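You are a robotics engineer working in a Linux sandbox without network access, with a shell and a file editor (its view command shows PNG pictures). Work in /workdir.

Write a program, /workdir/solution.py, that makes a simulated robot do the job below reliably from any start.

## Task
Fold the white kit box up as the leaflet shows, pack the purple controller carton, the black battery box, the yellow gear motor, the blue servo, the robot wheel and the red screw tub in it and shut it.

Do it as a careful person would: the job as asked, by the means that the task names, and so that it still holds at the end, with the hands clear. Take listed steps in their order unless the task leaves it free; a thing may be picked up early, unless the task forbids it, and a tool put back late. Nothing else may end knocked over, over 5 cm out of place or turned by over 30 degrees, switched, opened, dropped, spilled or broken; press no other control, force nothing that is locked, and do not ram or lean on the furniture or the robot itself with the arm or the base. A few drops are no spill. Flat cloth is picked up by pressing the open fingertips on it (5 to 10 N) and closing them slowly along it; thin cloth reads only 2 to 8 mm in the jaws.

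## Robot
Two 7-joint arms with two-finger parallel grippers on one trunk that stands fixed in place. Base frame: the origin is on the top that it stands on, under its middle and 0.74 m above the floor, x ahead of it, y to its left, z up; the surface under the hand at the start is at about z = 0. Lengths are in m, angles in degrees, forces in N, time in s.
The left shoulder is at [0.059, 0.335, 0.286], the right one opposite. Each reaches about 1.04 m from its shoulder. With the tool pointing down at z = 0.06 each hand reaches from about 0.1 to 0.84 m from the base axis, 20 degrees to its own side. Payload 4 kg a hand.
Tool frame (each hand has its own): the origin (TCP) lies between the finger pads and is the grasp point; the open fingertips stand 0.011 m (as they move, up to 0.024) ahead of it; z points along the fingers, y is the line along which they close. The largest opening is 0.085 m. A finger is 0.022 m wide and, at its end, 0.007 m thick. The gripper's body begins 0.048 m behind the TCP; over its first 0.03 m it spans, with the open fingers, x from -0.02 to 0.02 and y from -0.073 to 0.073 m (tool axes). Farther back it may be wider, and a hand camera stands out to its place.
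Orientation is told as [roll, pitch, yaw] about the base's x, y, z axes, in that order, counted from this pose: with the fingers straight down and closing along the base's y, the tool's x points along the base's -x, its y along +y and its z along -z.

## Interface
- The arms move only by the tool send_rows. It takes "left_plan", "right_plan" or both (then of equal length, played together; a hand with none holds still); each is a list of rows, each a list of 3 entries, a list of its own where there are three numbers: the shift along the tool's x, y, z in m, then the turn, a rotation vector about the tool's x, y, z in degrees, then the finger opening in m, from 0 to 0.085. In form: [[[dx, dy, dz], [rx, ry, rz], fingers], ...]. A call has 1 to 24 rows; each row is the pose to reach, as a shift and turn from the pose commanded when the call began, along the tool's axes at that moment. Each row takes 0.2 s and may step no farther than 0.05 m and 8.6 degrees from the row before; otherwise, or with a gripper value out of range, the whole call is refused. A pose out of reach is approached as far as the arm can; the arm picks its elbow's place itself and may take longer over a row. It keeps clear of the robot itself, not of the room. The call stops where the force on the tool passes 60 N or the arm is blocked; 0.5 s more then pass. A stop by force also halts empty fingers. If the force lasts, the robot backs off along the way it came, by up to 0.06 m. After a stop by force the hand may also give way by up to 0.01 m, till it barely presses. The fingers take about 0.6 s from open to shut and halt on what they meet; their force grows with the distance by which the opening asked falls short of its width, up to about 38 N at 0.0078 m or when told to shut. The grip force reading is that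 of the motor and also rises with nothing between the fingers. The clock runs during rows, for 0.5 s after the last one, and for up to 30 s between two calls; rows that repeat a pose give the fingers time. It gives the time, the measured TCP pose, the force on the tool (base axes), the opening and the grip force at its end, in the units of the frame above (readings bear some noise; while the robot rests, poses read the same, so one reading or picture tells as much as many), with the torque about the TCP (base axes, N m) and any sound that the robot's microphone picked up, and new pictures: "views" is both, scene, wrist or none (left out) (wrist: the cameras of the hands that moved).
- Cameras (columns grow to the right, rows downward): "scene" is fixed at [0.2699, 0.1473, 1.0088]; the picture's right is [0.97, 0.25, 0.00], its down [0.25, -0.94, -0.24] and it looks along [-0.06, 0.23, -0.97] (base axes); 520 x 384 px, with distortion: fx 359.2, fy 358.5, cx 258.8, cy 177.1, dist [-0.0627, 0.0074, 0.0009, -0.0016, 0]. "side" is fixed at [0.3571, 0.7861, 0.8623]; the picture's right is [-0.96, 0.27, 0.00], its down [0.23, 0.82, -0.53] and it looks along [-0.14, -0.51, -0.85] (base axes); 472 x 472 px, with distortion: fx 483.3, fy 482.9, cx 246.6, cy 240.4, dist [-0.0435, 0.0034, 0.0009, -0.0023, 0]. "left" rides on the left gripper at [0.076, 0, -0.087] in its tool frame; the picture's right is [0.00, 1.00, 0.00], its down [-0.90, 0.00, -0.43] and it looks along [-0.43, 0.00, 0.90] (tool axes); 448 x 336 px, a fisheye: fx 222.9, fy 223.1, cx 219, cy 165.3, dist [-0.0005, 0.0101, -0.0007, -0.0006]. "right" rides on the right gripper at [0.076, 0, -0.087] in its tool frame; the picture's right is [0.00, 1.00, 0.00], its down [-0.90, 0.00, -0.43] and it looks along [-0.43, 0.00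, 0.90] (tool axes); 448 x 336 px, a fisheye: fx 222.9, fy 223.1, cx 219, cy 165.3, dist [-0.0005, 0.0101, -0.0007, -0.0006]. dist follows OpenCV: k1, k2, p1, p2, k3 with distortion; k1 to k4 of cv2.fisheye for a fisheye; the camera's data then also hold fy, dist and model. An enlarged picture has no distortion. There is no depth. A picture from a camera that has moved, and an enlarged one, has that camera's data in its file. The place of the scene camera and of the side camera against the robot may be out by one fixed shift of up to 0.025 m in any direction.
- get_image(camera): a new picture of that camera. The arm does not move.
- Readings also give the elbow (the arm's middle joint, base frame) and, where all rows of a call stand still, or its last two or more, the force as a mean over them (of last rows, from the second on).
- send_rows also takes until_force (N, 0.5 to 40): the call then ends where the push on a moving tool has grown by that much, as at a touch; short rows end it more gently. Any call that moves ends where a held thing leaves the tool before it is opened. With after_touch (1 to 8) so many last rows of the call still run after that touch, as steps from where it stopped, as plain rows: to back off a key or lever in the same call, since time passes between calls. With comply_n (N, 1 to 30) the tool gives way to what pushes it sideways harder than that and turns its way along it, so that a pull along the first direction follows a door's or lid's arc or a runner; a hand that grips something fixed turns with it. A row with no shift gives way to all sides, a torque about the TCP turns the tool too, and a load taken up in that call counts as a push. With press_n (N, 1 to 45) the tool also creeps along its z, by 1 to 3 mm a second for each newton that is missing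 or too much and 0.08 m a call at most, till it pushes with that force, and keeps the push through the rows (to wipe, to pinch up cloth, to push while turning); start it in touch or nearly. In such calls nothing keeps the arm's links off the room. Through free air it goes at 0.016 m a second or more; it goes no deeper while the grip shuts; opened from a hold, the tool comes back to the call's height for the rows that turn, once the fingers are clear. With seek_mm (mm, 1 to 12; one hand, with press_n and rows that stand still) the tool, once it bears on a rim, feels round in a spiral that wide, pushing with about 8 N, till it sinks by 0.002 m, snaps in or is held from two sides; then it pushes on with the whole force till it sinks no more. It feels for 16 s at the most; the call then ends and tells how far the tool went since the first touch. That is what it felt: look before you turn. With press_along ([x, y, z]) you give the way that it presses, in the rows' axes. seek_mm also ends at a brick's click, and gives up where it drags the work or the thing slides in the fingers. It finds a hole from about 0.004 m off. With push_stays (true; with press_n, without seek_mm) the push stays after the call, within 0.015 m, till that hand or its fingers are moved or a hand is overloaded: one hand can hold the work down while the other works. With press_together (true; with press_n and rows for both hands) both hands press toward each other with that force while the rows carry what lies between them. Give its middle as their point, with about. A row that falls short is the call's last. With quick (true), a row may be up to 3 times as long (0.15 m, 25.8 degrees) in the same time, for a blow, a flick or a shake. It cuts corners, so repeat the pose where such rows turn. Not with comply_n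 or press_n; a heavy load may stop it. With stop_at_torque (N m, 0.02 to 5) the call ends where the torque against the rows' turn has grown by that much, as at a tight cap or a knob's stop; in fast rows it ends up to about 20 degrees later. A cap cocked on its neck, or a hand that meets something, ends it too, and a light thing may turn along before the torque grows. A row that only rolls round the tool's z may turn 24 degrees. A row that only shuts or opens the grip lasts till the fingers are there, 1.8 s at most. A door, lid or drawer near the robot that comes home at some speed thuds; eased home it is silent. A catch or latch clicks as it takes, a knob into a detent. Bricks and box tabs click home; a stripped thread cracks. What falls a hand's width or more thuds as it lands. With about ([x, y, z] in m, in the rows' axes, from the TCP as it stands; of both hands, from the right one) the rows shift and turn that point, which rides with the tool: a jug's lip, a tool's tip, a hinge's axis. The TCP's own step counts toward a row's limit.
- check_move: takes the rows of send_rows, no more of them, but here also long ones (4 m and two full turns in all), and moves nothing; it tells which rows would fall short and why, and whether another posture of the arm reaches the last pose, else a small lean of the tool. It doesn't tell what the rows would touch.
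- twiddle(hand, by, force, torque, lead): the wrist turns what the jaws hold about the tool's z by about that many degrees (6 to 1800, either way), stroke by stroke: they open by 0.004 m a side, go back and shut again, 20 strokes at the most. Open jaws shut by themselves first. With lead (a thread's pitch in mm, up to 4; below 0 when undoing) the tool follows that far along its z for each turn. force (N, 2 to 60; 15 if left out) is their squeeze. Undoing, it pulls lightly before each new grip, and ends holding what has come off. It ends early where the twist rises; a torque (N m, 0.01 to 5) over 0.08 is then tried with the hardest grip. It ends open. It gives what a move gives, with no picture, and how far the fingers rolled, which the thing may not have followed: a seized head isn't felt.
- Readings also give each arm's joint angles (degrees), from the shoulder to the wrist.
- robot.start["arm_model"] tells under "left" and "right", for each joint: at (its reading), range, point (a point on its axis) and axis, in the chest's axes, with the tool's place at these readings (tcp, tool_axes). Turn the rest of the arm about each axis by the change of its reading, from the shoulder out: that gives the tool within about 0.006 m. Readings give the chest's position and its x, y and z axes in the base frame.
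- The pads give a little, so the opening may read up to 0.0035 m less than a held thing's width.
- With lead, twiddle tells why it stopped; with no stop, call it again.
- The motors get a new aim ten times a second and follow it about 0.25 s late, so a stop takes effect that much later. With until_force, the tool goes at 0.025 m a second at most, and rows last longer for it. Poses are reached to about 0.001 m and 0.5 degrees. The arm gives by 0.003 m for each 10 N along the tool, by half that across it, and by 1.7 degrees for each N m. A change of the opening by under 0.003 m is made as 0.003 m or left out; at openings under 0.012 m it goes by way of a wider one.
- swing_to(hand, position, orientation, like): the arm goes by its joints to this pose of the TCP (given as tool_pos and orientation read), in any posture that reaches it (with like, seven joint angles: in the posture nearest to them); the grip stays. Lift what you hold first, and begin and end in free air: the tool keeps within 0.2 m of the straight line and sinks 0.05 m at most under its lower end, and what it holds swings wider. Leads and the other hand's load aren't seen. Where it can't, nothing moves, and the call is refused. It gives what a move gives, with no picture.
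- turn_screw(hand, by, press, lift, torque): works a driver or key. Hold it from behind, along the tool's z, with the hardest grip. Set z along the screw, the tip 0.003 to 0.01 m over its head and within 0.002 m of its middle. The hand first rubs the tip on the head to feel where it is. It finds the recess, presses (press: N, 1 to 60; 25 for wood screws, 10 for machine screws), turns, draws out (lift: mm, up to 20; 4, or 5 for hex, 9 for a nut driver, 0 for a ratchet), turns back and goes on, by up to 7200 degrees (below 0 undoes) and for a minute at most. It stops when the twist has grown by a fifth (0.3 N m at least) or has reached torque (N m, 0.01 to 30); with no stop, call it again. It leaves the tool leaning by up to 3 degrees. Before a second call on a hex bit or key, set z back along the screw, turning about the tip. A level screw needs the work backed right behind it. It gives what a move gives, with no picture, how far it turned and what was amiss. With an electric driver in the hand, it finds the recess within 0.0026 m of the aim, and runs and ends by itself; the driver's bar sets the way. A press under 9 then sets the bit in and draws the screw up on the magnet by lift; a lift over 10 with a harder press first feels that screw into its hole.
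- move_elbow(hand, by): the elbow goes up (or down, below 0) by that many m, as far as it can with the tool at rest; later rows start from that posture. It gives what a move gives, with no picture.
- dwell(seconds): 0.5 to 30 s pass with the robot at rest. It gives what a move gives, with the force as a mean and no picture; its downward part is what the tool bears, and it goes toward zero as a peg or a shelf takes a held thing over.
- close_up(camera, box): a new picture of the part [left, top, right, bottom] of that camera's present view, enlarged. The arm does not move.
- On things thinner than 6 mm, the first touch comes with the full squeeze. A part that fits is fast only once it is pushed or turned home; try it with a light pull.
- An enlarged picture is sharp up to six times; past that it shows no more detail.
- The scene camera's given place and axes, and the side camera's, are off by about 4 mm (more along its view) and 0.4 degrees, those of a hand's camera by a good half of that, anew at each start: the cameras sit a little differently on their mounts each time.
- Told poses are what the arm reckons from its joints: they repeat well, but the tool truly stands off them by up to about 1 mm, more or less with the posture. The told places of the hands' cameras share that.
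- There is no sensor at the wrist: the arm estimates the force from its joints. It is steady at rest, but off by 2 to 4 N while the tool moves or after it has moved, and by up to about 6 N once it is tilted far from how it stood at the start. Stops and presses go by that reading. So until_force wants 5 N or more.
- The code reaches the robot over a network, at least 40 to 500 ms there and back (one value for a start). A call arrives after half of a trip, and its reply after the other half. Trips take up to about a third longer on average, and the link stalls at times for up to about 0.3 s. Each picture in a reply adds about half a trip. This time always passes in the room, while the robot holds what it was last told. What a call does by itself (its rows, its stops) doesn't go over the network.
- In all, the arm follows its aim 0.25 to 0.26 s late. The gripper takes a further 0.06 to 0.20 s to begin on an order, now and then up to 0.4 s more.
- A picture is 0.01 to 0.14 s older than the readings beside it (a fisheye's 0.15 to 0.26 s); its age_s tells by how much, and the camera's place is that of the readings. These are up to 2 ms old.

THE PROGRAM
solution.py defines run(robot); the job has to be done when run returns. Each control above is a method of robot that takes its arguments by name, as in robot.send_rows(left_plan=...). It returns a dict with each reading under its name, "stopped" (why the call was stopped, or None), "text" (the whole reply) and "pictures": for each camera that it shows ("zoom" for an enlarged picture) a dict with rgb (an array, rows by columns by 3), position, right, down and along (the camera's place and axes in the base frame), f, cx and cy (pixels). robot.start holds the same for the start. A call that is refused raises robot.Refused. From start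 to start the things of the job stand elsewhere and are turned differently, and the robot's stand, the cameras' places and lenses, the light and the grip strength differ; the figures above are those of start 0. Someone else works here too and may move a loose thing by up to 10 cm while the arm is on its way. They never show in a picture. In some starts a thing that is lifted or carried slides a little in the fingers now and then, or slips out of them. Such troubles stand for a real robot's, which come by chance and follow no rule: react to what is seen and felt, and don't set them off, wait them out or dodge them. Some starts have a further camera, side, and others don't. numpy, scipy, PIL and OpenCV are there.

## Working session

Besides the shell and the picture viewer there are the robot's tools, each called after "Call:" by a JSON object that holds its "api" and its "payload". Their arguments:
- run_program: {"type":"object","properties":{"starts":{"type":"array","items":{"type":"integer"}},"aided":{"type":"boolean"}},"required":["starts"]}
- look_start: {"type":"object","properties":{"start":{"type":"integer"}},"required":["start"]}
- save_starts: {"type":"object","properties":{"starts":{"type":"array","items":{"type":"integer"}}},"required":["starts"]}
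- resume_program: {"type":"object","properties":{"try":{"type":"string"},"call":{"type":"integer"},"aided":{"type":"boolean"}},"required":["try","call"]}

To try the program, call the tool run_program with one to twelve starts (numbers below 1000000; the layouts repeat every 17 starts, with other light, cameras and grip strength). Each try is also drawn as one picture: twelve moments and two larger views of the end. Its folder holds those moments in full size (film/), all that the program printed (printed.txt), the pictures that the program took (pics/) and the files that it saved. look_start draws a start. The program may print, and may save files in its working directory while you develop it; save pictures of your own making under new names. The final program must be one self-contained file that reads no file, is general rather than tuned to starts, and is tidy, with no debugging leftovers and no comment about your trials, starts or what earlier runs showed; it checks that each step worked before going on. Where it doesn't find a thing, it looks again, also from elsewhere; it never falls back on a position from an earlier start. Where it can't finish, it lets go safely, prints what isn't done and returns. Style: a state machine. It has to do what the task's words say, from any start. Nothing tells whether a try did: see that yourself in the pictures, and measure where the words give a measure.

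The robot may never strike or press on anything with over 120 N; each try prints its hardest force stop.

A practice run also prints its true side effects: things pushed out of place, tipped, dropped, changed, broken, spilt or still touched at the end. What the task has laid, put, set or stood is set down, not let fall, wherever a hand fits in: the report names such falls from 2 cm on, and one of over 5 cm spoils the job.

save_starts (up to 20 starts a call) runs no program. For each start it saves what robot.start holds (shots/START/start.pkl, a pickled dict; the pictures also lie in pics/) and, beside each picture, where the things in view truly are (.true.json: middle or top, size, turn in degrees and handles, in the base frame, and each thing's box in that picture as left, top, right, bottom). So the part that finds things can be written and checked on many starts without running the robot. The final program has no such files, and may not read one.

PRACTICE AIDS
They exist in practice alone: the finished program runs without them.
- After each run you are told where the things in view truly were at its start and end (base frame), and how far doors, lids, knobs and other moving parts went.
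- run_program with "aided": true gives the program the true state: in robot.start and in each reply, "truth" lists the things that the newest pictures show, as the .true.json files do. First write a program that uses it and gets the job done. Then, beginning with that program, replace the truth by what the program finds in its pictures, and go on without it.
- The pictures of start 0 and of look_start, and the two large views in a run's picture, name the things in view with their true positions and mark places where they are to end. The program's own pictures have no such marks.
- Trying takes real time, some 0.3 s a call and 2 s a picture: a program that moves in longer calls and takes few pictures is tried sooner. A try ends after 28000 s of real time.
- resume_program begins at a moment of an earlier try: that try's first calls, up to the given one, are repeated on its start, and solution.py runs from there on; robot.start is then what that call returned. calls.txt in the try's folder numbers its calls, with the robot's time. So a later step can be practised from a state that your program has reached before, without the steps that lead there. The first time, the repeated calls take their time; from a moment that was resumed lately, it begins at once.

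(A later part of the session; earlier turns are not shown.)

```bash
cd /workdir && cat src/50_job.py
```

```text
# ---------------------------------------------------------------- the state machine

MOST_TRIES, MOST_SLIDES, MOST_TROUBLES = 5, 7, 14
CLEAR_VOTE, FOLDED_EAR_WIDTH, LEAST_GRIP = 120, 0.0052, 0.009

# A thing in a hand: the tool's lean, the thing's measures as it is held, and where it was taken.
Grip = collections.namedtuple("Grip", "hand lean kind origin")


def item_block(name, frame):
    kind = KINDS[name]
    half = vec(kind.length, kind.width, 0) * (0.44 if kind.round else 0.5)
    return Block(frame, -half, half + Z * (kind.height + TRAY_FLOOR))


class Job:
    """Each state is a method that does its part and returns the next state."""

    def __init__(self, robot):
        self.robot, self.planner = robot, Planner(robot.start)
        self.hands = Hands(robot, self.planner)
        self.eyes, self.placer = Eyes(robot, self.hands), Placer(self.planner)
        self.todo, self.tries = list(itertools.chain(*STAGES)), collections.Counter()
        self.step = self.plan = self.held = self.last_place = self.unchecked = self.pinched = self.overlooked = None
        self.slides, self.troubles, self.sights, self.stowed = 0, 0, [], set()

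    def run(self):
        state = self.survey
        while state:
            try:
                state = state()
            except (Trouble, self.robot.Refused) as trouble:
                print(f"{self.step or 'looking round'}: {trouble}")
                self.troubles += 1
                state = self.recover if self.troubles <= MOST_TROUBLES else None
        print("Not done: " + ", ".join(self.todo) if self.todo else "The box is folded, packed and shut.")

    # ---- what the states share

    @property
    def box(self):
        return self.eyes.tracker.box

    @property
    def folds(self):
        return self.eyes.tracker.folds

    def stages(self):
        return [names for names in ([name for name in stage if name in self.todo] for stage in STAGES) if names]

    def bring(self, choices, frame):
        self.hands.bring(choices, frame, standing_blocks(self.box, self.folds))

    def touched(self, shift):
        self.eyes.tracker.loosen(shift, 2.0)
        self.sights = []

    def go_and_see(self, target, distance, hands=HANDS):
        """Take a hand's camera to a new view of a place; gives the pictures, those of the fixed cameras too."""
        choices = []
        for hand in hands:
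            blockers = np.r_[POLE_SPHERES, BASE_SPHERES, np.c_[self.hands.spheres(OTHER[hand])[0], ARM_RADII]]
            earlier = [axes for other, axes in self.sights if other == hand or len(hands) > 1]
            options = viewpoints(target, distance, self.hands.aim[hand].width, earlier, blockers)
            options.avoiding(standing_blocks(self.box, self.folds), allowance=-0.02)
            survey = self.planner.survey(hand, options, Frame(), self.hands.joints())
            gaps = gap_between(survey.spheres, self.hands.spheres(OTHER[hand]), ARM_RADII)[:, 0]
            choices += [choice._replace(price=choice.price + 0.008 * (gap < 0.03)) for choice, gap in zip(survey, gaps)]
        choice = max(choices, key=lambda c: merit(c.room, c.price), default=None)
        if not choice:
            return self.eyes.look(*hands, *self.eyes.fixed)
        self.sights.append((choice.hand, choice.stroke.axes[0]))
        self.bring([choice], Frame())
        return self.eyes.look(choice.hand, *self.eyes.fixed)

    def see_box(self, *hands):
        """Make sure of the box's place, from where the hands are or else from better places."""
        verdict = self.eyes.follow_box(self.eyes.look(*hands, *self.eyes.fixed[:1]))
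        for attempt in range(4):
            if verdict != "lost" and self.eyes.tracker.doubt() < 0.0022:
                return attempt == 0
            verdict = self.eyes.follow_box(self.go_and_see(self.box.origin, 0.4), reach=0.16 + 0.2 * attempt)
        if verdict == "lost":
            raise Trouble("the box is not to be found")
        return False

    def still_there(self, planned, *hands):
        """A last look with the hands in place; true if the plan holds."""
        return self.see_box(*hands) and apart(planned, self.box, FLOOR_CORNERS) < 0.008

    def learn_room(self, views):
        self.planner.things = self.eyes.obstacles(views)
        self.placer.table, self.placer.tray = self.eyes.table, self.eyes.tray

    # ---- the states

    def survey(self):
        """Find everything, and let each hand's camera see the blank from two sides, which shows how it is mounted."""
        eyes = self.eyes
        views = eyes.look(*eyes.fixed, *HANDS)
        for _ in range(2):
            eyes.find_all(views)
            self.learn_room(views)
            left, right = (self.go_and_see(self.box(Y * 0.06), 0.42, (hand,)) for hand in HANDS)
            views += left[:1] + right
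        if eyes.follow_box(left[:1] + right, reach=0.3) != "seen":
            raise Trouble("the blank is not to be found")
        along = eyes.table.frame.axes[:, 0] * np.sign((self.box.origin - eyes.tray.origin) @ eyes.table.frame.axes[:, 0])
        views += self.go_and_see(eyes.table.frame.origin + along * (eyes.table.half[0] - 0.25), 0.5)
        self.learn_room(views)
        return self.choose

    def choose(self):
        """Take the roomiest step of those that are due, or make room."""
        if self.held:
            return self.stow
        if not self.todo:
            return None
        due = self.stages()[0]
        self.step = due[0]
        if any(self.tries[name] >= MOST_TRIES for name in due) or self.slides > MOST_SLIDES:
            return self.give_up
        if self.step in KINDS and self.unseen():
            return self.seek
        for name in set(due) & set(KINDS):
            self.placer.pickers[name] = [hand for hand in HANDS if self.pick_plan(name, hand, GRIP_LEANS)]
        if self.step in KINDS and not any(self.placer.pickers[name] for name in due):
            return self.unblock
        plans = {name: self.placer.plan(Step(name, self.folds), self.box, self.hands.joints()) for name in due}
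        plans = {name: plan for name, plan in plans.items() if plan and plan[0] > GOOD_MERIT - 0.006 * self.slides}
        if not plans:
            return self.slide
        self.step = max(plans, key=lambda name: plans[name][0] - 0.01 * self.tries[name])
        self.plan = plans[self.step]
        return self.fetch if self.step in KINDS else self.fold

    def slide(self):
        """Move the box over the table: by a standing wall, or while it is flat with a pressing fingertip."""
        self.slides += 1
        planned = self.box
        move = self.placer.move(planned, self.folds, self.stages(), self.hands.joints())
        if not move:
            return self.choose
        frames, choice = move
        if apart(frames[-1], self.placer.goal, FLOOR_CORNERS) > 0.01:
            self.slides -= 0.7
        hand, stroke = choice.hand, choice.stroke
        self.bring([choice], planned)
        if not self.still_there(planned, hand):
            return self.choose
        way = stroke.placed(self.box).poses()
        self.touched(0.004)
        if "wall" in stroke.note:
            self.hands.follow({hand: way[1:] + way[-1:] * 2})
            for frame in (frames[1:][i:i + 12] for i in range(0, len(frames) - 1, 12)):
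                self.hands.follow({hand: [stroke.placed(f).poses()[-1]._replace(pace=0.015) for f in frame]})
                self.eyes.tracker.put_box(frame[-1], 0.004)
            self.hands.follow({hand: stroke.placed(frames[-1]).poses()[-2::-1]})
        else:
            self.drag(hand, way, frames[-1].origin)
        self.see_box(hand)
        return self.choose

    def drag(self, hand, way, goal):
        """The fingertip slips on the card, so look how far the card has followed and go on."""
        pressing, left = way[-1], DRAG_SLIP * np.linalg.norm(goal - self.box.origin)
        self.hands.follow({hand: way[1:]})
        for _ in range(3):
            rest = goal - self.box.origin
            length = min(np.linalg.norm(rest), left)
            if length < 0.004:
                break
            pressing, left = pressing._replace(position=pressing.position + unit(rest) * length), left - length
            self.hands.follow({hand: [pressing]})
            self.eyes.tracker.put_box(Frame(self.box.origin + unit(rest) * length / DRAG_SLIP, self.box.axes), 0.008)
            self.eyes.follow_box(self.eyes.look(hand, *self.eyes.fixed))
        self.hands.follow({hand: [pressing._replace(position=pressing.position + Z * HOVER, load=0.0, pace=0.02)]})

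    def fold(self):
        """One hand presses the card down, where the step needs that, and the other makes the stroke."""
        planned, (_, worker, holder) = self.box, self.plan
        choices = [choice for choice in (worker, holder) if choice]
        self.bring(choices, planned)
        if not self.still_there(planned, *(choice.hand for choice in choices)):
            self.tries[self.step] += 0.5
            return self.choose
        self.tries[self.step] += 1
        if holder:
            press = holder.stroke.placed(self.box).poses()
            self.hands.follow({holder.hand: press[1:4]})
            self.touched(0.0007)
            verdict = self.eyes.follow_box(self.eyes.look(worker.hand))
            if apart(planned, self.box, FLOOR_CORNERS) > 0.012 or verdict == "lost" and self.tries[self.step] < 2:
                self.hands.follow({holder.hand: press[2::-1]})
                self.touched(0.004)
                self.see_box(*HANDS)
                return self.choose
        self.unchecked, self.pinched, self.hands.clicks = self.step, None, 0
        if self.step in ("inner wall", "lid"):
            return self.shut if self.step == "lid" else self.lock
        way, pause = worker.stroke.placed(self.box).poses(), worker.stroke.note.get("pause", 0)
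        self.hands.follow({worker.hand: way[:pause]})
        self.pinched = self.hands.width(worker.hand)
        self.hands.follow({worker.hand: way[pause:]})
        if holder:
            self.hands.follow({holder.hand: press[-2::-1]})
        return self.check

    def lock(self):
        """While the jaws hold the two walls together, the other hand presses on their top; it stays till the jaws are out."""
        hands, (_, worker, holder) = self.hands, self.plan
        astride, pause = worker.stroke.note["astride"], worker.stroke.note["pause"]
        way, press = worker.stroke.placed(self.box).poses(), holder.stroke.placed(self.box).poses(4)
        for part, slack in ((way[:astride], 0.003), (way[astride:pause], 0.014)):
            hands.follow({worker.hand: part})
            if hands.width(worker.hand) > part[-1].width + slack:
                raise Trouble("the inner wall has not gone down between the jaws")
        hands.follow({holder.hand: press[:-5]})
        hands.follow({holder.hand: press[-5:-2]}, may_stop=True)
        for ways in ({worker.hand: way[pause:-1]}, {holder.hand: press[-2:-1]}, {worker.hand: way[-1:]},
                     {holder.hand: press[-1:]}):
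            hands.follow(ways)
        return self.check

    def shut(self):
        """The front hand lets go of the wall and tucks the flap in, while the rear hand brings the lid down."""
        _, rear, front = self.plan
        pause, propped = rear.stroke.note["pause"], rear.stroke.note["propped"]
        lid, tuck = (choice.stroke.placed(self.box).poses() for choice in (rear, front))
        for ways in ({rear.hand: lid[:pause]}, {front.hand: tuck[4:6]}, {rear.hand: lid[pause:propped]},
                     {front.hand: tuck[6:-3]}, {rear.hand: [lid[propped]], front.hand: [tuck[-3]]},
                     {front.hand: tuck[-2:]}, {rear.hand: lid[propped + 1:]}):
            self.hands.follow(ways)
        return self.check

    def check(self):
        """See what the stroke has done to the creases."""
        name, eyes, possible = self.unchecked, self.eyes, outcomes(self.unchecked)
        good = np.array([made(name, {**self.folds, **outcome}) for outcome in possible])
        clicked, verdicts = self.hands.clicks >= 2, set()
        felt = (self.pinched or 0) > FOLDED_EAR_WIDTH if name in EARS else name == "inner wall" and clicked
        self.touched(0.003 if self.plan[2] else 0.008)
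        eyes.expect(possible, 1 + 2 * CLEAR_VOTE * felt)
        for attempt in range(4):
            crease = self.box(PANELS[name].crease * (0.5, 0.7, 0))
            views = self.go_and_see(crease, 0.36) if attempt else eyes.look(*HANDS, *eyes.fixed)
            verdict = eyes.follow_box(views, possible, 0.16 + 0.05 * attempt)
            verdicts.add(verdict)
            lead = abs(eyes.votes[good].max() - eyes.votes[~good].max())
            exact = name in EARS + ("inner wall",) or eyes.tracker.doubt(name) < 2.5
            if verdict != "lost" and lead > CLEAR_VOTE and exact and eyes.tracker.doubt() < 0.0022:
                break
        if "seen" not in verdicts:
            raise Trouble("the box is not to be made out")
        self.unchecked, self.slides = None, 0
        if made(name, self.folds) and (name != "inner wall" or clicked or self.tries[name] >= 3):
            self.todo.remove(name)
            eyes.tracker.fasten(LOCKED if name == "inner wall" else {})
        else:
            self.placer.failures[name].append(self.box)
            self.planner.shunned[self.plan[1].hand].append(self.plan[1].joints[0])
            self.hands.set_jaws(self.plan[1].hand, WIDEST)
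        return self.choose

    def seek(self):
        """Look for the things that are still to be packed: where they should be, then all over the table.

        One that was set down in the box and is nowhere else is only hidden there."""
        eyes, table = self.eyes, self.eyes.table
        places = [(place, 0.3, 0.24) for place in (self.last_place, eyes.tray.origin, self.box.origin) if place is not None]
        places += [(table.frame(X * share * table.half[0]), 0.45, 2.0) for share in (0, 0.6, -0.6)]
        for target, distance, reach in places:
            if self.unseen():
                views = self.go_and_see(target, distance)
                for name in self.unseen():
                    if eyes.find_item(name, views, target, reach):
                        self.take_stock(name)
        for name in self.unseen():
            self.tries[name] += 2
            if name in self.stowed:
                self.stowed.remove(name)
                self.todo.remove(name)
        return self.choose if set(self.todo) & set(KINDS) else self.count

    def unseen(self):
        return [name for name in KINDS if name in self.todo and name not in self.eyes.items]

    def other_things(self, name):
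        places = {**self.eyes.items, **{other: self.box @ slot_of(KINDS[other]) for other in set(KINDS) - set(self.todo)}}
        return [item_block(other, frame) for other, frame in places.items() if other != name]

    def pick_plan(self, name, hand, leans, by_its_ends=False):
        item, options = self.eyes.items[name], pick_strokes(KINDS[name], leans, by_its_ends)
        obstacles = self.other_things(name) + standing_blocks(self.box, self.folds)
        options.room = np.minimum(options.room, 2 * clearance(obstacles, item(options.spheres), HAND_RADII).min(1) + 0.016)
        return self.planner.without("tray").alone(options, item, self.hands.joints(), (hand,))

    def place_plan(self, grip, joints):
        options = stowing_strokes(grip.kind, (grip.lean,), self.folds)
        return self.planner.alone(options, self.box, {grip.hand: joints}, (grip.hand,))

    def fetch(self):
        """Take the next thing up, in a way in which it can be put into the box."""
        pairs = []
        for hand, lean in itertools.product(self.placer.pickers[self.step], GRIP_LEANS):
            pick = self.pick_plan(self.step, hand, (lean,))
            place = pick and self.place_plan(Grip(hand, lean, KINDS[self.step], None), pick.joints[-1])
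            if place:
                pairs.append((merit(min(pick.room, place.room), pick.price + place.price), pick))
        if not pairs:
            return self.slide
        return self.stow if self.take(max(pairs, key=lambda pair: pair[0])[1]) else self.choose

    def unblock(self):
        """No finger gets down beside the things that are left: take one by its ends and set it apart."""
        for name, hand in itertools.product(self.stages()[0], HANDS):
            pick = self.pick_plan(name, hand, GRIP_LEANS, by_its_ends=True)
            if pick:
                self.step = name
                return self.put_back if self.take(pick) else self.choose
        self.tries[self.step] += 1
        del self.eyes.items[self.step]
        return self.slide

    def take(self, pick):
        """Look again from above, since the thing may have been moved, and take it up; true if it is held."""
        name, eyes, hands, hand = self.step, self.eyes, self.hands, pick.hand
        kind, planned = KINDS[name], eyes.items.pop(name)
        self.last_place = planned.origin
        self.tries[name] += 0.5
        self.bring([pick], planned)
        seen = eyes.find_item(name, eyes.look(hand), planned.origin, 0.14)
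        if not seen and self.overlooked != name:
            self.overlooked = name
            return False
        found, self.overlooked = eyes.items.setdefault(name, planned), None
        item = Frame(found.origin, planned.axes @ turn(Z, 0.0 if kind.round else wrap(found.yaw - planned.yaw, 180)))
        if apart(planned, item, np.r_[[X, -X]] * 0.05) > 0.02:
            return False
        way = pick.stroke.placed(item).poses()
        del eyes.items[name]
        hands.follow({hand: way[:2]})
        if hands.feel_down(hand, way[2]) < 0.006:
            hands.follow({hand: way[3:]})
            hands.set_jaws(hand, 0.0)
            if LEAST_GRIP < hands.width(hand) < way[2].width - 0.002:
                facing = Frame(item.origin, turn(Z, pick.stroke.note["yaw"]) @ item.axes)
                self.held = Grip(hand, pick.stroke.note["lean"], kind._replace(width=hands.width(hand)), facing)
                hands.shift(hand, Z * HOVER, 0.02)
                return True
        hands.set_jaws(hand, way[0].width)
        hands.follow({hand: way[:1]})
        return False

    def holding(self):
        """Whether the thing is still between the fingers; if not, it should lie about under them."""
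        hand = self.held.hand
        self.last_place = self.hands.pose(hand).position * (1, 1, 0)
        if self.hands.width(hand) < LEAST_GRIP:
            self.held = None
        return bool(self.held)

    def set_down(self, way):
        """Lower the held thing till it stands and let it go; False, with it still held, if it met something high up."""
        hand, hands = self.held.hand, self.hands
        hands.follow({hand: way[:2]})
        stands = hands.feel_down(hand, way[2]) < 0.028 and self.holding()
        if stands:
            self.held = None
            hands.set_jaws(hand, hands.width(hand) + 0.008)
        hands.follow({hand: [way[-1]._replace(width=hands.aim[hand].width)]})
        return stands

    def stow(self):
        """Set the held thing down in its place in the box, and see that it stands there."""
        name, planned, grip = self.step, self.box, self.held
        if not self.holding():
            return self.choose
        place = self.place_plan(grip, self.hands.joints()[grip.hand])
        if not place or self.tries[name] > MOST_TRIES:
            return self.put_back
        self.bring([place], planned)
        if not self.holding() or not self.still_there(planned, grip.hand):
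            return self.choose
        done = self.set_down(place.stroke.placed(self.box).poses())
        self.touched(0.0007 if done else 0.004)
        if not done:
            self.tries[name] += 1
            return self.choose
        self.eyes.items[name], self.slides = self.box @ slot_of(grip.kind), 0
        self.eyes.find_item(name, self.eyes.look(grip.hand), self.last_place, 0.12)
        self.take_stock(name)
        return self.choose if set(self.todo) & set(KINDS) else self.count

    def take_stock(self, name):
        self.stowed.discard(name)
        if self.packed(name):
            self.stowed.add(name)
            self.todo.remove(name)

    def inside(self, name):
        return (np.abs(self.box.local(self.eyes.items[name].origin)[:2]) < (HALF_X - 0.01, HALF_Y - 0.01)).all()

    def packed(self, name):
        """Whether a thing lies in the box, and either in its own place or where it is better left."""
        kind, item = KINDS[name], self.eyes.items[name]
        if not self.inside(name):
            return False
        askew = not kind.round and abs(wrap(item.yaw - self.box.yaw - 90, 180)) > 20
        placed = not askew and np.linalg.norm(item.origin - self.box((*kind.slot, 0))) < 0.01
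        return placed or self.tries[name] > 1.5 or not any(self.pick_plan(name, hand, GRIP_LEANS) for hand in HANDS)

    def put_back(self):
        """Set the held thing down where the tray has most room."""
        grip, others = self.held, self.other_things(self.step)
        spots = self.eyes.tray([(x, y, 0) for x in np.linspace(-0.05, 0.05, 5) for y in np.linspace(-0.08, 0.08, 7)])
        room = np.minimum(clearance(others, spots[:, None]), 0.06) - 0.05 * np.linalg.norm(spots - grip.origin.origin, axis=1)
        options = place_strokes(grip.kind, (grip.lean,), Frame(Z * TRAY_FLOOR))
        for spot in [*spots[np.argsort(-room)[:4]], grip.origin.origin]:
            frame = Frame(spot, grip.origin.axes)
            choice = self.planner.without("tray").alone(options, frame, self.hands.joints(), (grip.hand,))
            if choice:
                self.bring([choice], frame)
                if self.set_down(choice.stroke.placed(frame).poses()) or not self.held:
                    return self.choose
        raise Trouble("there is no place to set the thing down")

    def count(self):
        """See all six things in the box before it is shut."""
        missing = [name for name in KINDS if name in self.stowed]
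        for _ in range(3):
            if missing:
                views = self.go_and_see(self.box.origin, 0.3)
                self.eyes.follow_box(views)
                missing = [name for name in missing
                           if not (self.eyes.find_item(name, views[:1], self.box.origin, 0.11) and self.inside(name))]
        for name in missing:
            self.eyes.items.pop(name, None)
            self.tries[name] += 1
        self.todo += missing
        return self.choose

    def recover(self):
        """Let go of the card, lift the hands clear and see how things stand."""
        if self.troubles == MOST_TROUBLES:
            return self.give_up
        for hand in sorted(HANDS, key=lambda hand: self.hands.push(hand)[2], reverse=True):
            self.lift(hand)
        if not self.step:
            return self.survey
        if self.unchecked:
            return self.check
        self.touched(0.004)
        self.see_box(*HANDS)
        return self.choose

    def lift(self, hand):
        """Open the jaws a little, unless they hold a thing to pack, and draw the hand off the card."""
        hands, aim = self.hands, self.hands.aim[hand]
        if not (self.held and self.held.hand == hand):
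            hands.set_jaws(hand, min(hands.width(hand) + 0.02, WIDEST))
        if aim.position[2] < HOVER + 0.04:
            way = 2 * Z - aim.axes[:, 2]
            hands.shift(hand, way / way[2] * (HOVER + 0.05 - aim.position[2]), EASY, may_stop=True)
        elif clearance(standing_blocks(self.box, {**self.folds, "back wall": 60}), aim.position[None]) < 0.1:
            hands.shift(hand, -0.04 * aim.axes[:, 2], EASY, may_stop=True)

    def give_up(self):
        """Set down what is held, right where it is, and lift the hands clear."""
        if self.held:
            hand, aim, self.held = self.held.hand, self.hands.aim[self.held.hand], None
            self.hands.feel_down(hand, aim._replace(position=aim.position * (1, 1, 0) + Z * 0.025, pace=0.02))
        for hand in HANDS:
            self.lift(hand)
        return None


def run(robot):
    Job(robot).run()
```

```bash
cd /workdir && cat src/30_strokes.py
```

```text
# ---------------------------------------------------------------- strokes, in the box's frame

HOVER = 0.10
EDGE_BITE = 0.005
STEADYING_FORCE, HOLDING_FORCE, SEATING_FORCE = 15, 24, 38
CURLED_OVER = 72
LID_PRESS, PROP = 0.062, vec(0.0752, 0.039)
FURTHEST = {"side": 182, "wing": 182, "flap": 132}


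def tool_axes(along, x_axis):
    """Tool axes with the fingers pointing along one way and the camera's side as near as may be to another."""
    along = unit(np.asarray(along, float))
    x_axis = unit(x_axis - along * (x_axis @ along))
    return np.c_[x_axis, np.cross(along, x_axis), along]


def corner_drop(axes):
    """How far the lowest corner of the shut fingertips lies under their middle."""
    return FINGER_HALF_WIDTH * abs(axes[2, 0]) + FINGER_THICKNESS * abs(axes[2, 1])


def lean_price(degrees, free=45.0):
    return 0.012 * (degrees / free) ** 2


def leaning_tools(leans, bearings=8, rolls=4):
    """Tool axes that lean from the upright by these angles, to all sides and with several rolls."""
    for lean in leans:
        for bearing in np.arange(bearings if lean else 1) * 360 / bearings:
            count = rolls if lean else 2 * rolls
            for roll in np.arange(count) * 360 / count:
                yield lean, turn(Z, bearing) @ turn(X, lean) @ turn(Z, roll) @ TOOL_DOWN


def pressing_rows(touch, axes, force):
    return [(*(touch + unit(Z - axes[:, 2]) * HOVER), 0, FAST), (*(touch + 0.008 * Z), 0, FAST), (*touch, 0, SLOW),
            (*touch, 0, 0.008, force)]


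def flat_press(x, y, axes):
    return pressing_rows(vec(x, y, CARD + corner_drop(axes)), axes, HOLDING_FORCE)


def wall_press(x, axes):
    """The middle of the fingers' ends bears on the top of the front wall."""
    slopes = np.abs(axes[:2, 2] / axes[2, 2])
    return pressing_rows(vec(x, -0.0725, HEIGHT + slopes @ (0.007, 0.003)), axes, STEADYING_FORCE)


def holds(spots, obstacles):
    """Ways to press the card down at one of these spots (x, y, price)."""
    return Options([Stroke(flat_press(x, y, axes), axes, price + lean_price(lean, 80))
                    for lean, axes in leaning_tools((0, 15, 30, 45)) for x, y, price in spots]).avoiding(obstacles)


def swept_blocks(folds, changes):
    """The standing panels before, during and after a fold."""
    blocks = standing_blocks(Frame(), folds)
    for change in changes:
        moving = [name for name in PANELS if carried_by(name, change)]
        blocks += standing_blocks(Frame(), {**folds, **change}, but=set(PANELS) - set(moving), lowest=0)
    return blocks


def edge_strokes(hinge, way, spots, leans=(0, -12, 12, -24, 24, -35, 35)):
    """The shut fingers' narrow side leads along a way (outward, up, pace) across a crease."""
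    strokes = []
    for (along, price), lean, facing in itertools.product(spots, leans, (1, -1)):
        axes = turn(X, lean) @ tool_axes(-Z, facing * X)
        rows = [(out + FINGER_HALF_WIDTH, along, up + corner_drop(axes), 0, pace) for out, up, pace in way]
        strokes.append(Stroke(rows, axes, price + lean_price(lean)).placed(hinge))
    return Options(strokes)


def peel_way(length, pivot):
    """Bear on a flat panel's edge, take it up along its arc and let it spring back."""
    clear, radius = pivot + length + 0.009, length - EDGE_BITE
    arc = [(pivot + out, up, 0.007) for out, up in (polar(radius, angle) for angle in (8, 16, 30, 45, 60))]
    return [(clear, HOVER, FAST), (clear, 0.01, FAST), (clear, -0.002, SLOW), (pivot + radius, -0.0015, SLOW),
            *arc, (clear, arc[-1][1] - 0.006, EASY), (clear, 0.01, FAST)]


def flatten_strokes(name, folds):
    """Take a flat panel up and lay it over, so that it springs back to nearly upright."""
    panel, furthest = PANELS[name], FURTHEST[name.split()[-1]]
    way, radius = peel_way(panel.length, 0), panel.length - 0.014
    way.append((panel.length - 0.002, 0.003, EASY))
    for angle in np.linspace(30, furthest, 9):
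        out, up = polar(radius, angle)
        way.append((out, up + 2 * CARD * max(angle - 90, 0) / 90, 0.007))
    way += way[-1:] * 4 + [(way[-1][0], 0.06, EASY), (way[-1][0], HOVER, FAST)]
    reach = {"wing": 0.02, "side": 0.03, "flap": 0.055}[name.split()[-1]]
    spots = [(along, 0.05 * abs(along)) for along in np.linspace(-reach, reach, 5)]
    moving = [other for other in PANELS if carried_by(other, [name])]
    flat = {**folds, **{other: 172 if other == name else -85 for other in moving}}
    return edge_strokes(panel.hinge, way, spots).avoiding(standing_blocks(Frame(), flat, but=[name]))


def curl_strokes(folds):
    """Take the inner wall up and push it on till the front wall stands and the inner wall lies over the box."""
    wall, inner = PANELS["front wall"], PANELS["inner wall"]
    way = peel_way(inner.length + 0.002, wall.length + 0.0028)
    way += [(0.11, 0.002, EASY), (0.105, 0.007, SLOW), (0.098, 0.02, SLOW), (0.085, 0.028, SLOW), (0.07, 0.033, SLOW),
            (0.05, 0.045, SLOW), (0.025, 0.062, SLOW), (-0.007, 0.068, SLOW), (-0.028, 0.06, SLOW), (-0.02, 0.125, EASY)]
    spots = [(along, 0.05 * abs(along)) for along in (0, -0.022, 0.022)]
    moving = [other for other in PANELS if carried_by(other, ["front wall"])]
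    return edge_strokes(wall.hinge, way, spots).avoiding(standing_blocks(Frame(), folds, but=moving))


def ear_strokes(side, end, folds):
    """The outer finger takes an ear round its crease, the inner one takes over and shuts it against the side.

    The push is low and rising, or the ear's tip would dig into the card under it."""
    out, ahead = (-X if side == "left" else X), (-Y if end == "front" else Y)
    corner = out * (HALF_X - CARD / 2) + ahead * 0.0722
    way = [(-0.012, 0.024, HOVER, 0.067, FAST), (-0.012, 0.024, 0.016, 0.067, 0.025), (-0.05, 0.028, 0.017, 0.06, EASY),
           (-0.072, 0.031, 0.022, 0.06, SLOW), (-0.08, 0.022, 0.026, 0.05, SLOW), (-0.078, -0.004, 0.03, 0.04, SLOW),
           (-0.05, -0.004, 0.03, 0.012, 0.008), (-0.042, 0.005, 0.031, 0.012, SLOW), (-0.038, 0.005, 0.031, 0.066, EASY),
           (-0.036, -0.033, 0.028, 0.064, 0.007), (-0.024, -0.033, 0.026, 0.03, 0.007), (-0.012, -0.033, 0.026, 0.016, CREEP),
           (-0.004, -0.033, 0.026, 0.004, CREEP), (-0.004, -0.033, 0.026, 0.004, CREEP),
           (-0.045, -0.033, 0.026, 0.044, 0.008), (-0.045, -0.033, HOVER, 0.044, 0.02)]
    strokes = []
    for lean, tilt, facing in itertools.product((0, -12, 15, 28, 40), (0, -10, 10), (1, -1)):
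        axes = tool_axes(-Z - ahead * np.tan(np.radians(lean)) - out * np.tan(np.radians(tilt)), facing * ahead)
        back = FINGER_HALF_WIDTH + max(0.0, -0.026 * np.tan(np.radians(lean)))
        rows = [(*(corner + out * (pad + width / 2) + ahead * (lead + back) + Z * up), width, pace)
                for pad, lead, up, width, pace in way]
        strokes.append(Stroke(rows, axes, lean_price(lean, 60 if lean > 0 else 25) + lean_price(tilt, 18), pause=len(rows) - 2))
    moving = [name for name in PANELS if name in (f"{side} side", f"{side} {end} ear")]
    return Options(strokes).avoiding(standing_blocks(Frame(), folds, but=moving))


def lock_strokes(folds):
    """One finger rolls the inner wall over the ears, the other keeps the front wall up, and the jaws shut the two.

    The way is that of the inner finger's pad: outward, up, the opening, the tool's slant and the pace."""
    if folds.get("wall top", 0) + folds.get("inner wall", 0) < CURLED_OVER:
        way = [(0.075, 0.13, 0.014, 0, FAST), (0.075, 0.07, 0.014, 0, FAST), (0.03, 0.073, 0.03, 0, SLOW),
               (0.0, 0.073, 0.05, 0, SLOW), (-0.02, 0.067, 0.064, 0, SLOW), (-0.03, 0.055, 0.064, 0, SLOW),
               (-0.033, 0.045, 0.062, 0, SLOW), (-0.033, 0.045, 0.047, 0, CREEP)]
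    else:
        way = [(-0.024, 0.14, 0.084, 26, FAST), (-0.024, 0.07, 0.084, 26, EASY), (-0.072, 0.082, 0.084, 26, SLOW),
               (-0.039, 0.066, 0.047, 26, SLOW)]
    astride = len(way)
    way += [(-0.034, 0.044, 0.038, 0, SLOW), (-0.031, 0.023, 0.035, 0, SLOW), (-0.022, 0.016, 0.026, 0, SLOW),
            (-0.013, 0.015, 0.014, 0, CREEP),
            *[(-0.0045, 0.015, 0.005, 0, CREEP)] * 3, *[(-0.0125, 0.015, 0.02, 0, SLOW)] * 2, (-0.0125, HOVER, 0.02, 0, 0.02)]
    strokes = []
    for along, lean, facing in itertools.product((0, -0.03, 0.03, -0.06, 0.06), (0, -12, 12, -24, 24, -35, 35), (1, -1)):
        upright = turn(X, lean) @ tool_axes(-Z, facing * Y)
        rows = [(*(vec(pad, along, up + corner_drop(upright)) + turn(Y, slant) @ X * width / 2), width, pace)
                for pad, up, width, slant, pace in way]
        stroke = Stroke(rows, [turn(Y, slant) @ upright for *_, slant, _ in way], lean_price(lean, 55) + 0.03 * abs(along),
                        astride=astride, pause=len(way) - 3)
        strokes.append(stroke.placed(PANELS["front wall"].hinge))
    moving = [other for other in PANELS if carried_by(other, ["front wall"]) or "front ear" in other]
    return Options(strokes).avoiding(standing_blocks(Frame(), folds, but=moving))


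def seating_holds(obstacles):
    """Hold the floor down, then press on the inner edge of the front wall's top, which sends the tabs home."""
    strokes = []
    for end, lean, slant, roll in itertools.product((1, -1), (0, 15, 30, 42), (-3, -15), range(0, 360, 90)):
        rolled = turn(Z, roll) @ TOOL_DOWN
        top = vec(end * 0.08, -0.072, 0.0546 + corner_drop(turn(Y, lean) @ rolled))
        seating = [(*(top + 0.04 * Z), 0, 0.025), (*(top + 0.006 * Z), 0, EASY), (*top, 0, SLOW, 15),
                   *[(*top, 0, SLOW, SEATING_FORCE)] * 3, (*top, 0, SLOW, 12), (*(top + 0.06 * Z), 0, 0.02)]
        for x, y, aside, back in ((0.015, 0.045, 22, 0), (0.015, 0.045, 22, -14), (0.0, 0.05, 10, 20), (0.04, 0.035, 15, 0)):
            low, high = (turn(Y, end * a) @ turn(X, b) @ rolled for a, b in ((min(lean, aside), slant - back), (lean, slant)))
            rows = flat_press(end * x, y, low)
            strokes.append(Stroke(rows + rows[1::-1] + seating, [low] * 6 + [high] * len(seating),
                                  lean_price(lean, 80) + lean_price(slant, 35)))
    return Options(strokes).avoiding(obstacles, keys=slice(2))


def wall_grips(folds):
    """Ways to take hold of a standing wall."""
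    walls = [(name, along) for name in SIDES if folds.get(name, 0) > 60 for along in (0, -0.04, 0.04)]
    walls += [("front wall", along) for along in (0, -0.06, 0.06) if folds.get("inner wall", 0) > 80]
    strokes = []
    for (name, along), lean, facing in itertools.product(walls, (0, -18, 18, -36, 36), (1, -1)):
        out = -0.0024 if name == "front wall" else 0.0
        rows = [(out, along, HOVER, 0.036, FAST), (out, along, 0.026, 0.036, EASY), (out, along, 0.026, 0, SLOW)]
        strokes.append(Stroke(rows, turn(X, lean) @ tool_axes(-Z, facing * Y), lean_price(lean, 70) + 0.05 * abs(along),
                              wall=name).placed(PANELS[name].hinge))
    held = {name for name, _ in walls} | {"inner wall", "wall top"}
    return Options(strokes).avoiding(standing_blocks(Frame(), folds, but=held)) if strokes else None


def on_lid(back_wall, lid, along, above=0.0):
    """The place (y, z) of a point on the lid's outer face, so far from its crease."""
    frame = panel_frames(Frame(), {"back wall": back_wall, "lid": lid})["lid"]
    return frame(PANELS["lid"].crease + vec(0, along, -CARD / 2 - above))[1:]


def raise_strokes():
    """Pinch the tuck flap and take the lid up by it; the tool turns less than the lid, the flap's crease does the rest."""
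    flap, strokes = PANELS["tuck flap"], []
    way = [(0, 0, 88, 0.09, 0.06, FAST), (0, 0, 88, 0.014, 0.06, EASY), (0, 0, 88, 0.014, 0.01, SLOW), (0, 0, 88, 0.014, 0, SLOW)]
    way += [(88 * share, 0, 88 - 46 * share, 0.014, 0, 0.012) for share in np.linspace(0, 1, 7)]
    way += [(88, 0, 42, 0.014, 0, 0.012), (66, 0, 52, 0.014, 0, 0.012), (44, 0, 60, 0.014, 0, 0.012), (44, 0, 60, 0.014, 0.06, SLOW), (44, 0, 60, 0.075, 0.06, EASY)]
    frames = [panel_frames(Frame(), {"back wall": back_wall, "lid": lid, "tuck flap": tuck})["tuck flap"]
              for back_wall, lid, tuck, *_ in way]
    for along, lean, facing in itertools.product((0, -0.035, 0.035), (0, -15, 15, -30, 30), (1, -1)):
        grip = turn(Z, lean) @ tool_axes(-Y, facing * X)
        sunk = FINGER_HALF_WIDTH * abs(grip[1, 0])
        rows = [(*frame(flap.crease + vec(along, out + sunk, 0)), width, pace)
                for frame, (*_, out, width, pace) in zip(frames, way)]
        strokes.append(Stroke(rows, [frame.axes @ grip for frame in frames], lean_price(lean) + 0.05 * abs(along)))
    return Options(strokes)


def wall_holds(folds):
    """Ways to keep the packed box from sliding and tipping while its lid comes up."""
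    lid = standing_blocks(Frame(), {**folds, "back wall": 90, "lid": 10},
                          but=[name for name in PANELS if not carried_by(name, ["lid"])])
    return Options([Stroke(wall_press(x, axes), axes, lean_price(lean, 60) + 0.03 * abs(x))
                    for lean, axes in leaning_tools((0, 20, 38)) for x in (0, -0.06, 0.06)]).avoiding(lid)


def shut_strokes(folds):
    """The shut fingers lay the lid over from behind. Then they part: the front one presses the lid down and the rear
    one props the back wall, which would fall back as the tuck flap is pushed in.

    The way is that of the front fingertip: its place, the opening, the tool's slant and the pace."""
    back_wall, lid, behind = folds["back wall"], folds.get("lid", 0), vec(*polar(FINGER_THICKNESS, -30))
    if back_wall + lid < 50:
        rest, grasp = np.clip(back_wall + 0.7 * lid, 11, 26), behind + (0.004, 0)
        way = [(on_lid(*angles, PANELS["lid"].length) - polar(0.023, 90 - slant) + grasp, 0, slant, 0.008)
               for *angles, slant in ((rest - 1, 0, 38), (rest + 12, 0, 38), (42, 1, 35), (54, 3, 30))]
        way += [(on_lid(*place) + behind, 0, slant, 0.008)
                for *place, slant in ((70, 7, 0.124, 30), (86, 10, 0.12, 30), (90, 20, 0.095, 35), (90, 33, 0.07, 36))]
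        way = [(way[0][0] + (0.036, 0.085), 0, 15, FAST), (way[0][0] + (0.024, 0), 0, 38, 0.015)] + way
    else:
        near = on_lid(back_wall, lid, 0.068, 0.015) + behind
        way = [(near + (0.06, 0.06), 0, 45, FAST), (near, 0, 45, 0.015)]
    way += [(on_lid(90, 42, LID_PRESS, 0.0015), width, 36, 0.008) for width in (0, 0.083, 0.083)]
    turns = [len(way)]
    way.append((on_lid(90, 54, LID_PRESS), 0.083, 36, 0.002))
    for lid, pace in ((65, 0.002), (65, SLOW), (82, 0.0015), (91.5, CREEP), (91.5, SLOW)):
        span = PROP - on_lid(90, lid, LID_PRESS)
        way.append((PROP - span, np.linalg.norm(span), np.degrees(np.arctan2(-span[1], span[0])), pace))
    turns.append(len(way) - 3)
    way += [(way[-1][0] + (0.004, 0.02), 0.08, 13, SLOW), ((0.07, 0.16), 0.08, 20, 0.015), ((0.14, 0.22), 0.08, 20, 0.025)]
    strokes = []
    for lean, facing in itertools.product((0, -12, 12, -24, 24, -35, 35), (1, -1)):
        upright = turn(Y, lean) @ tool_axes(-Z, facing * X)
        aside, drop = -FINGER_HALF_WIDTH * np.sign(lean) * np.cos(np.radians(lean)), corner_drop(upright)
        rows = [(aside, *(place + vec(*polar(width / 2, -slant)) + polar(drop, 90 - slant)), width, pace)
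                for place, width, slant, pace in way]
        axes = [turn(X, -slant) @ upright for _, _, slant, _ in way]
        strokes.append(Stroke(rows, axes, lean_price(lean, 55), pause=turns[0], propped=turns[1]))
    return Options(strokes)


def tuck_strokes():
    """Steady the box while the lid is laid over; then the fingers' narrow side pushes the tuck flap's edge in and
    guides it down behind the front wall. The way is that of the fingertips' rear edge: y, z and the pace."""
    way = [(-0.125, 0.098, 0.015), (-0.104, 0.09, EASY), (-0.088, 0.074, CREEP), (-0.076, 0.064, CREEP),
           (-0.058, 0.063, CREEP), (-0.0605, 0.063, CREEP), (-0.08, 0.066, CREEP), (-0.125, 0.15, 0.02)]
    strokes = []
    for slant, lean, facing in itertools.product((10, 19), (0, -12, 12, -24, 24, -35, 35), (1, -1)):
        upright = turn(Y, lean) @ tool_axes(-Z, facing * Y)
        holding, pushing = turn(X, 33) @ upright, turn(X, slant) @ upright
        middle = vec(0, *polar(-FINGER_HALF_WIDTH, slant)) + Z * (corner_drop(upright) + 0.0002 * (slant - 10))
        press = wall_press(0, holding)
        rows = press + [press[1][:4] + (SLOW,)] + [(*(middle + (0, y, z)), 0, pace) for y, z, pace in way]
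        strokes.append(Stroke(rows, [holding] * 5 + [pushing] * len(way), lean_price(lean, 55) + lean_price(slant, 40)))
    return Options(strokes)


CAMERA_ON_TOOL, CLEAREST_SIGHT = vec(0.076, 0, -0.087), turn(Y, 8)


def viewpoints(target, distance, width, earlier, blockers):
    """Poses from which the hand's camera sees a place, past spheres that might hide it and unlike earlier ones."""
    strokes = []
    for lean, sight in leaning_tools((0, 20, 40), 8, 6):
        axes, camera = sight @ CLEAREST_SIGHT, target - distance * sight[:, 2]
        line = np.linspace(camera, target, 8)
        gap = (np.linalg.norm(line[:, None] - blockers[:, :3], axis=-1) - blockers[:, 3]).min()
        price = 0.004 * lean / 40 + 0.15 * max(0.09 - gap, 0)
        price += sum(0.02 * np.exp(-np.sum((axes - other) ** 2) / 2.5) for other in earlier)
        strokes.append(Stroke([(*(camera + axes @ (Z * tip_ahead(width) - CAMERA_ON_TOOL)), width, FAST)], axes, price))
    return Options(strokes)


# ---------------------------------------------------------------- the things to pack

Kind = collections.namedtuple("Kind", "length width height round slot")
KINDS = {
    "purple controller carton": Kind(0.054, 0.034, 0.018, False, (0.048, -0.025)),
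    "black battery box": Kind(0.052, 0.028, 0.017, False, (-0.048, 0.03)),
    "yellow gear motor": Kind(0.072, 0.022, 0.020, False, (0.003, -0.022)),
    "blue servo": Kind(0.042, 0.034, 0.016, False, (0.052, 0.034)),
    "robot wheel": Kind(0.042, 0.042, 0.018, True, (-0.046, -0.027)),
    "red screw tub": Kind(0.037, 0.037, 0.019, True, (0.0, 0.04)),
}
GRIP_LEANS = (0, -15, 15, -30, 30)
TRAY_FLOOR = 0.004


def item_strokes(kind, leans, turns, rows, price=0.0):
    """Ways down to a thing that lies along x: rows of height, opening and pace."""
    strokes = []
    for lean, yaw in itertools.product(leans, turns):
        axes = turn(Z, yaw) @ turn(Y, lean) @ TOOL_DOWN
        tip = axes[:, 2] * (1, 1, 0) * 0.007 + Z * (0.003 + corner_drop(axes))
        strokes.append(Stroke([(*(tip + Z * up), width, pace) for up, width, pace in rows], axes,
                              price + lean_price(lean), lean=lean, yaw=yaw))
    return strokes


def pick_strokes(kind, leans, by_its_ends):
    turns, strokes = range(90 * by_its_ends, 360, 30 if kind.round else 180), []
    span = kind.length if by_its_ends else kind.width
    for wide, price in ((min(span + 0.024, WIDEST), 0.0), (span + 0.011, 0.008)):
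        rows = [(HOVER, wide, FAST), (0.035, wide, FAST), (0, wide, EASY), (0, span - 0.004, SLOW)]
        strokes += item_strokes(kind, leans, turns, rows, price)
    return Options([stroke.placed(Frame(Z * TRAY_FLOOR)) for stroke in strokes])


def slot_of(kind):
    return Frame((*kind.slot, CARD), turn(Z, 90))


def place_strokes(kind, leans, slot):
    wide = kind.width + 0.008
    rows = [(HOVER, 0, FAST), (0.07, 0, 0.02), (0, 0, 0.02), (0, wide, FAST), (HOVER, wide, 0.02)]
    return Options([stroke.placed(slot) for stroke in item_strokes(kind, leans, (0, 180), rows)])


def stowing_strokes(kind, leans, folds):
    return place_strokes(kind, leans, slot_of(kind)).avoiding(standing_blocks(Frame(), folds), allowance=0.022, weight=3)
```

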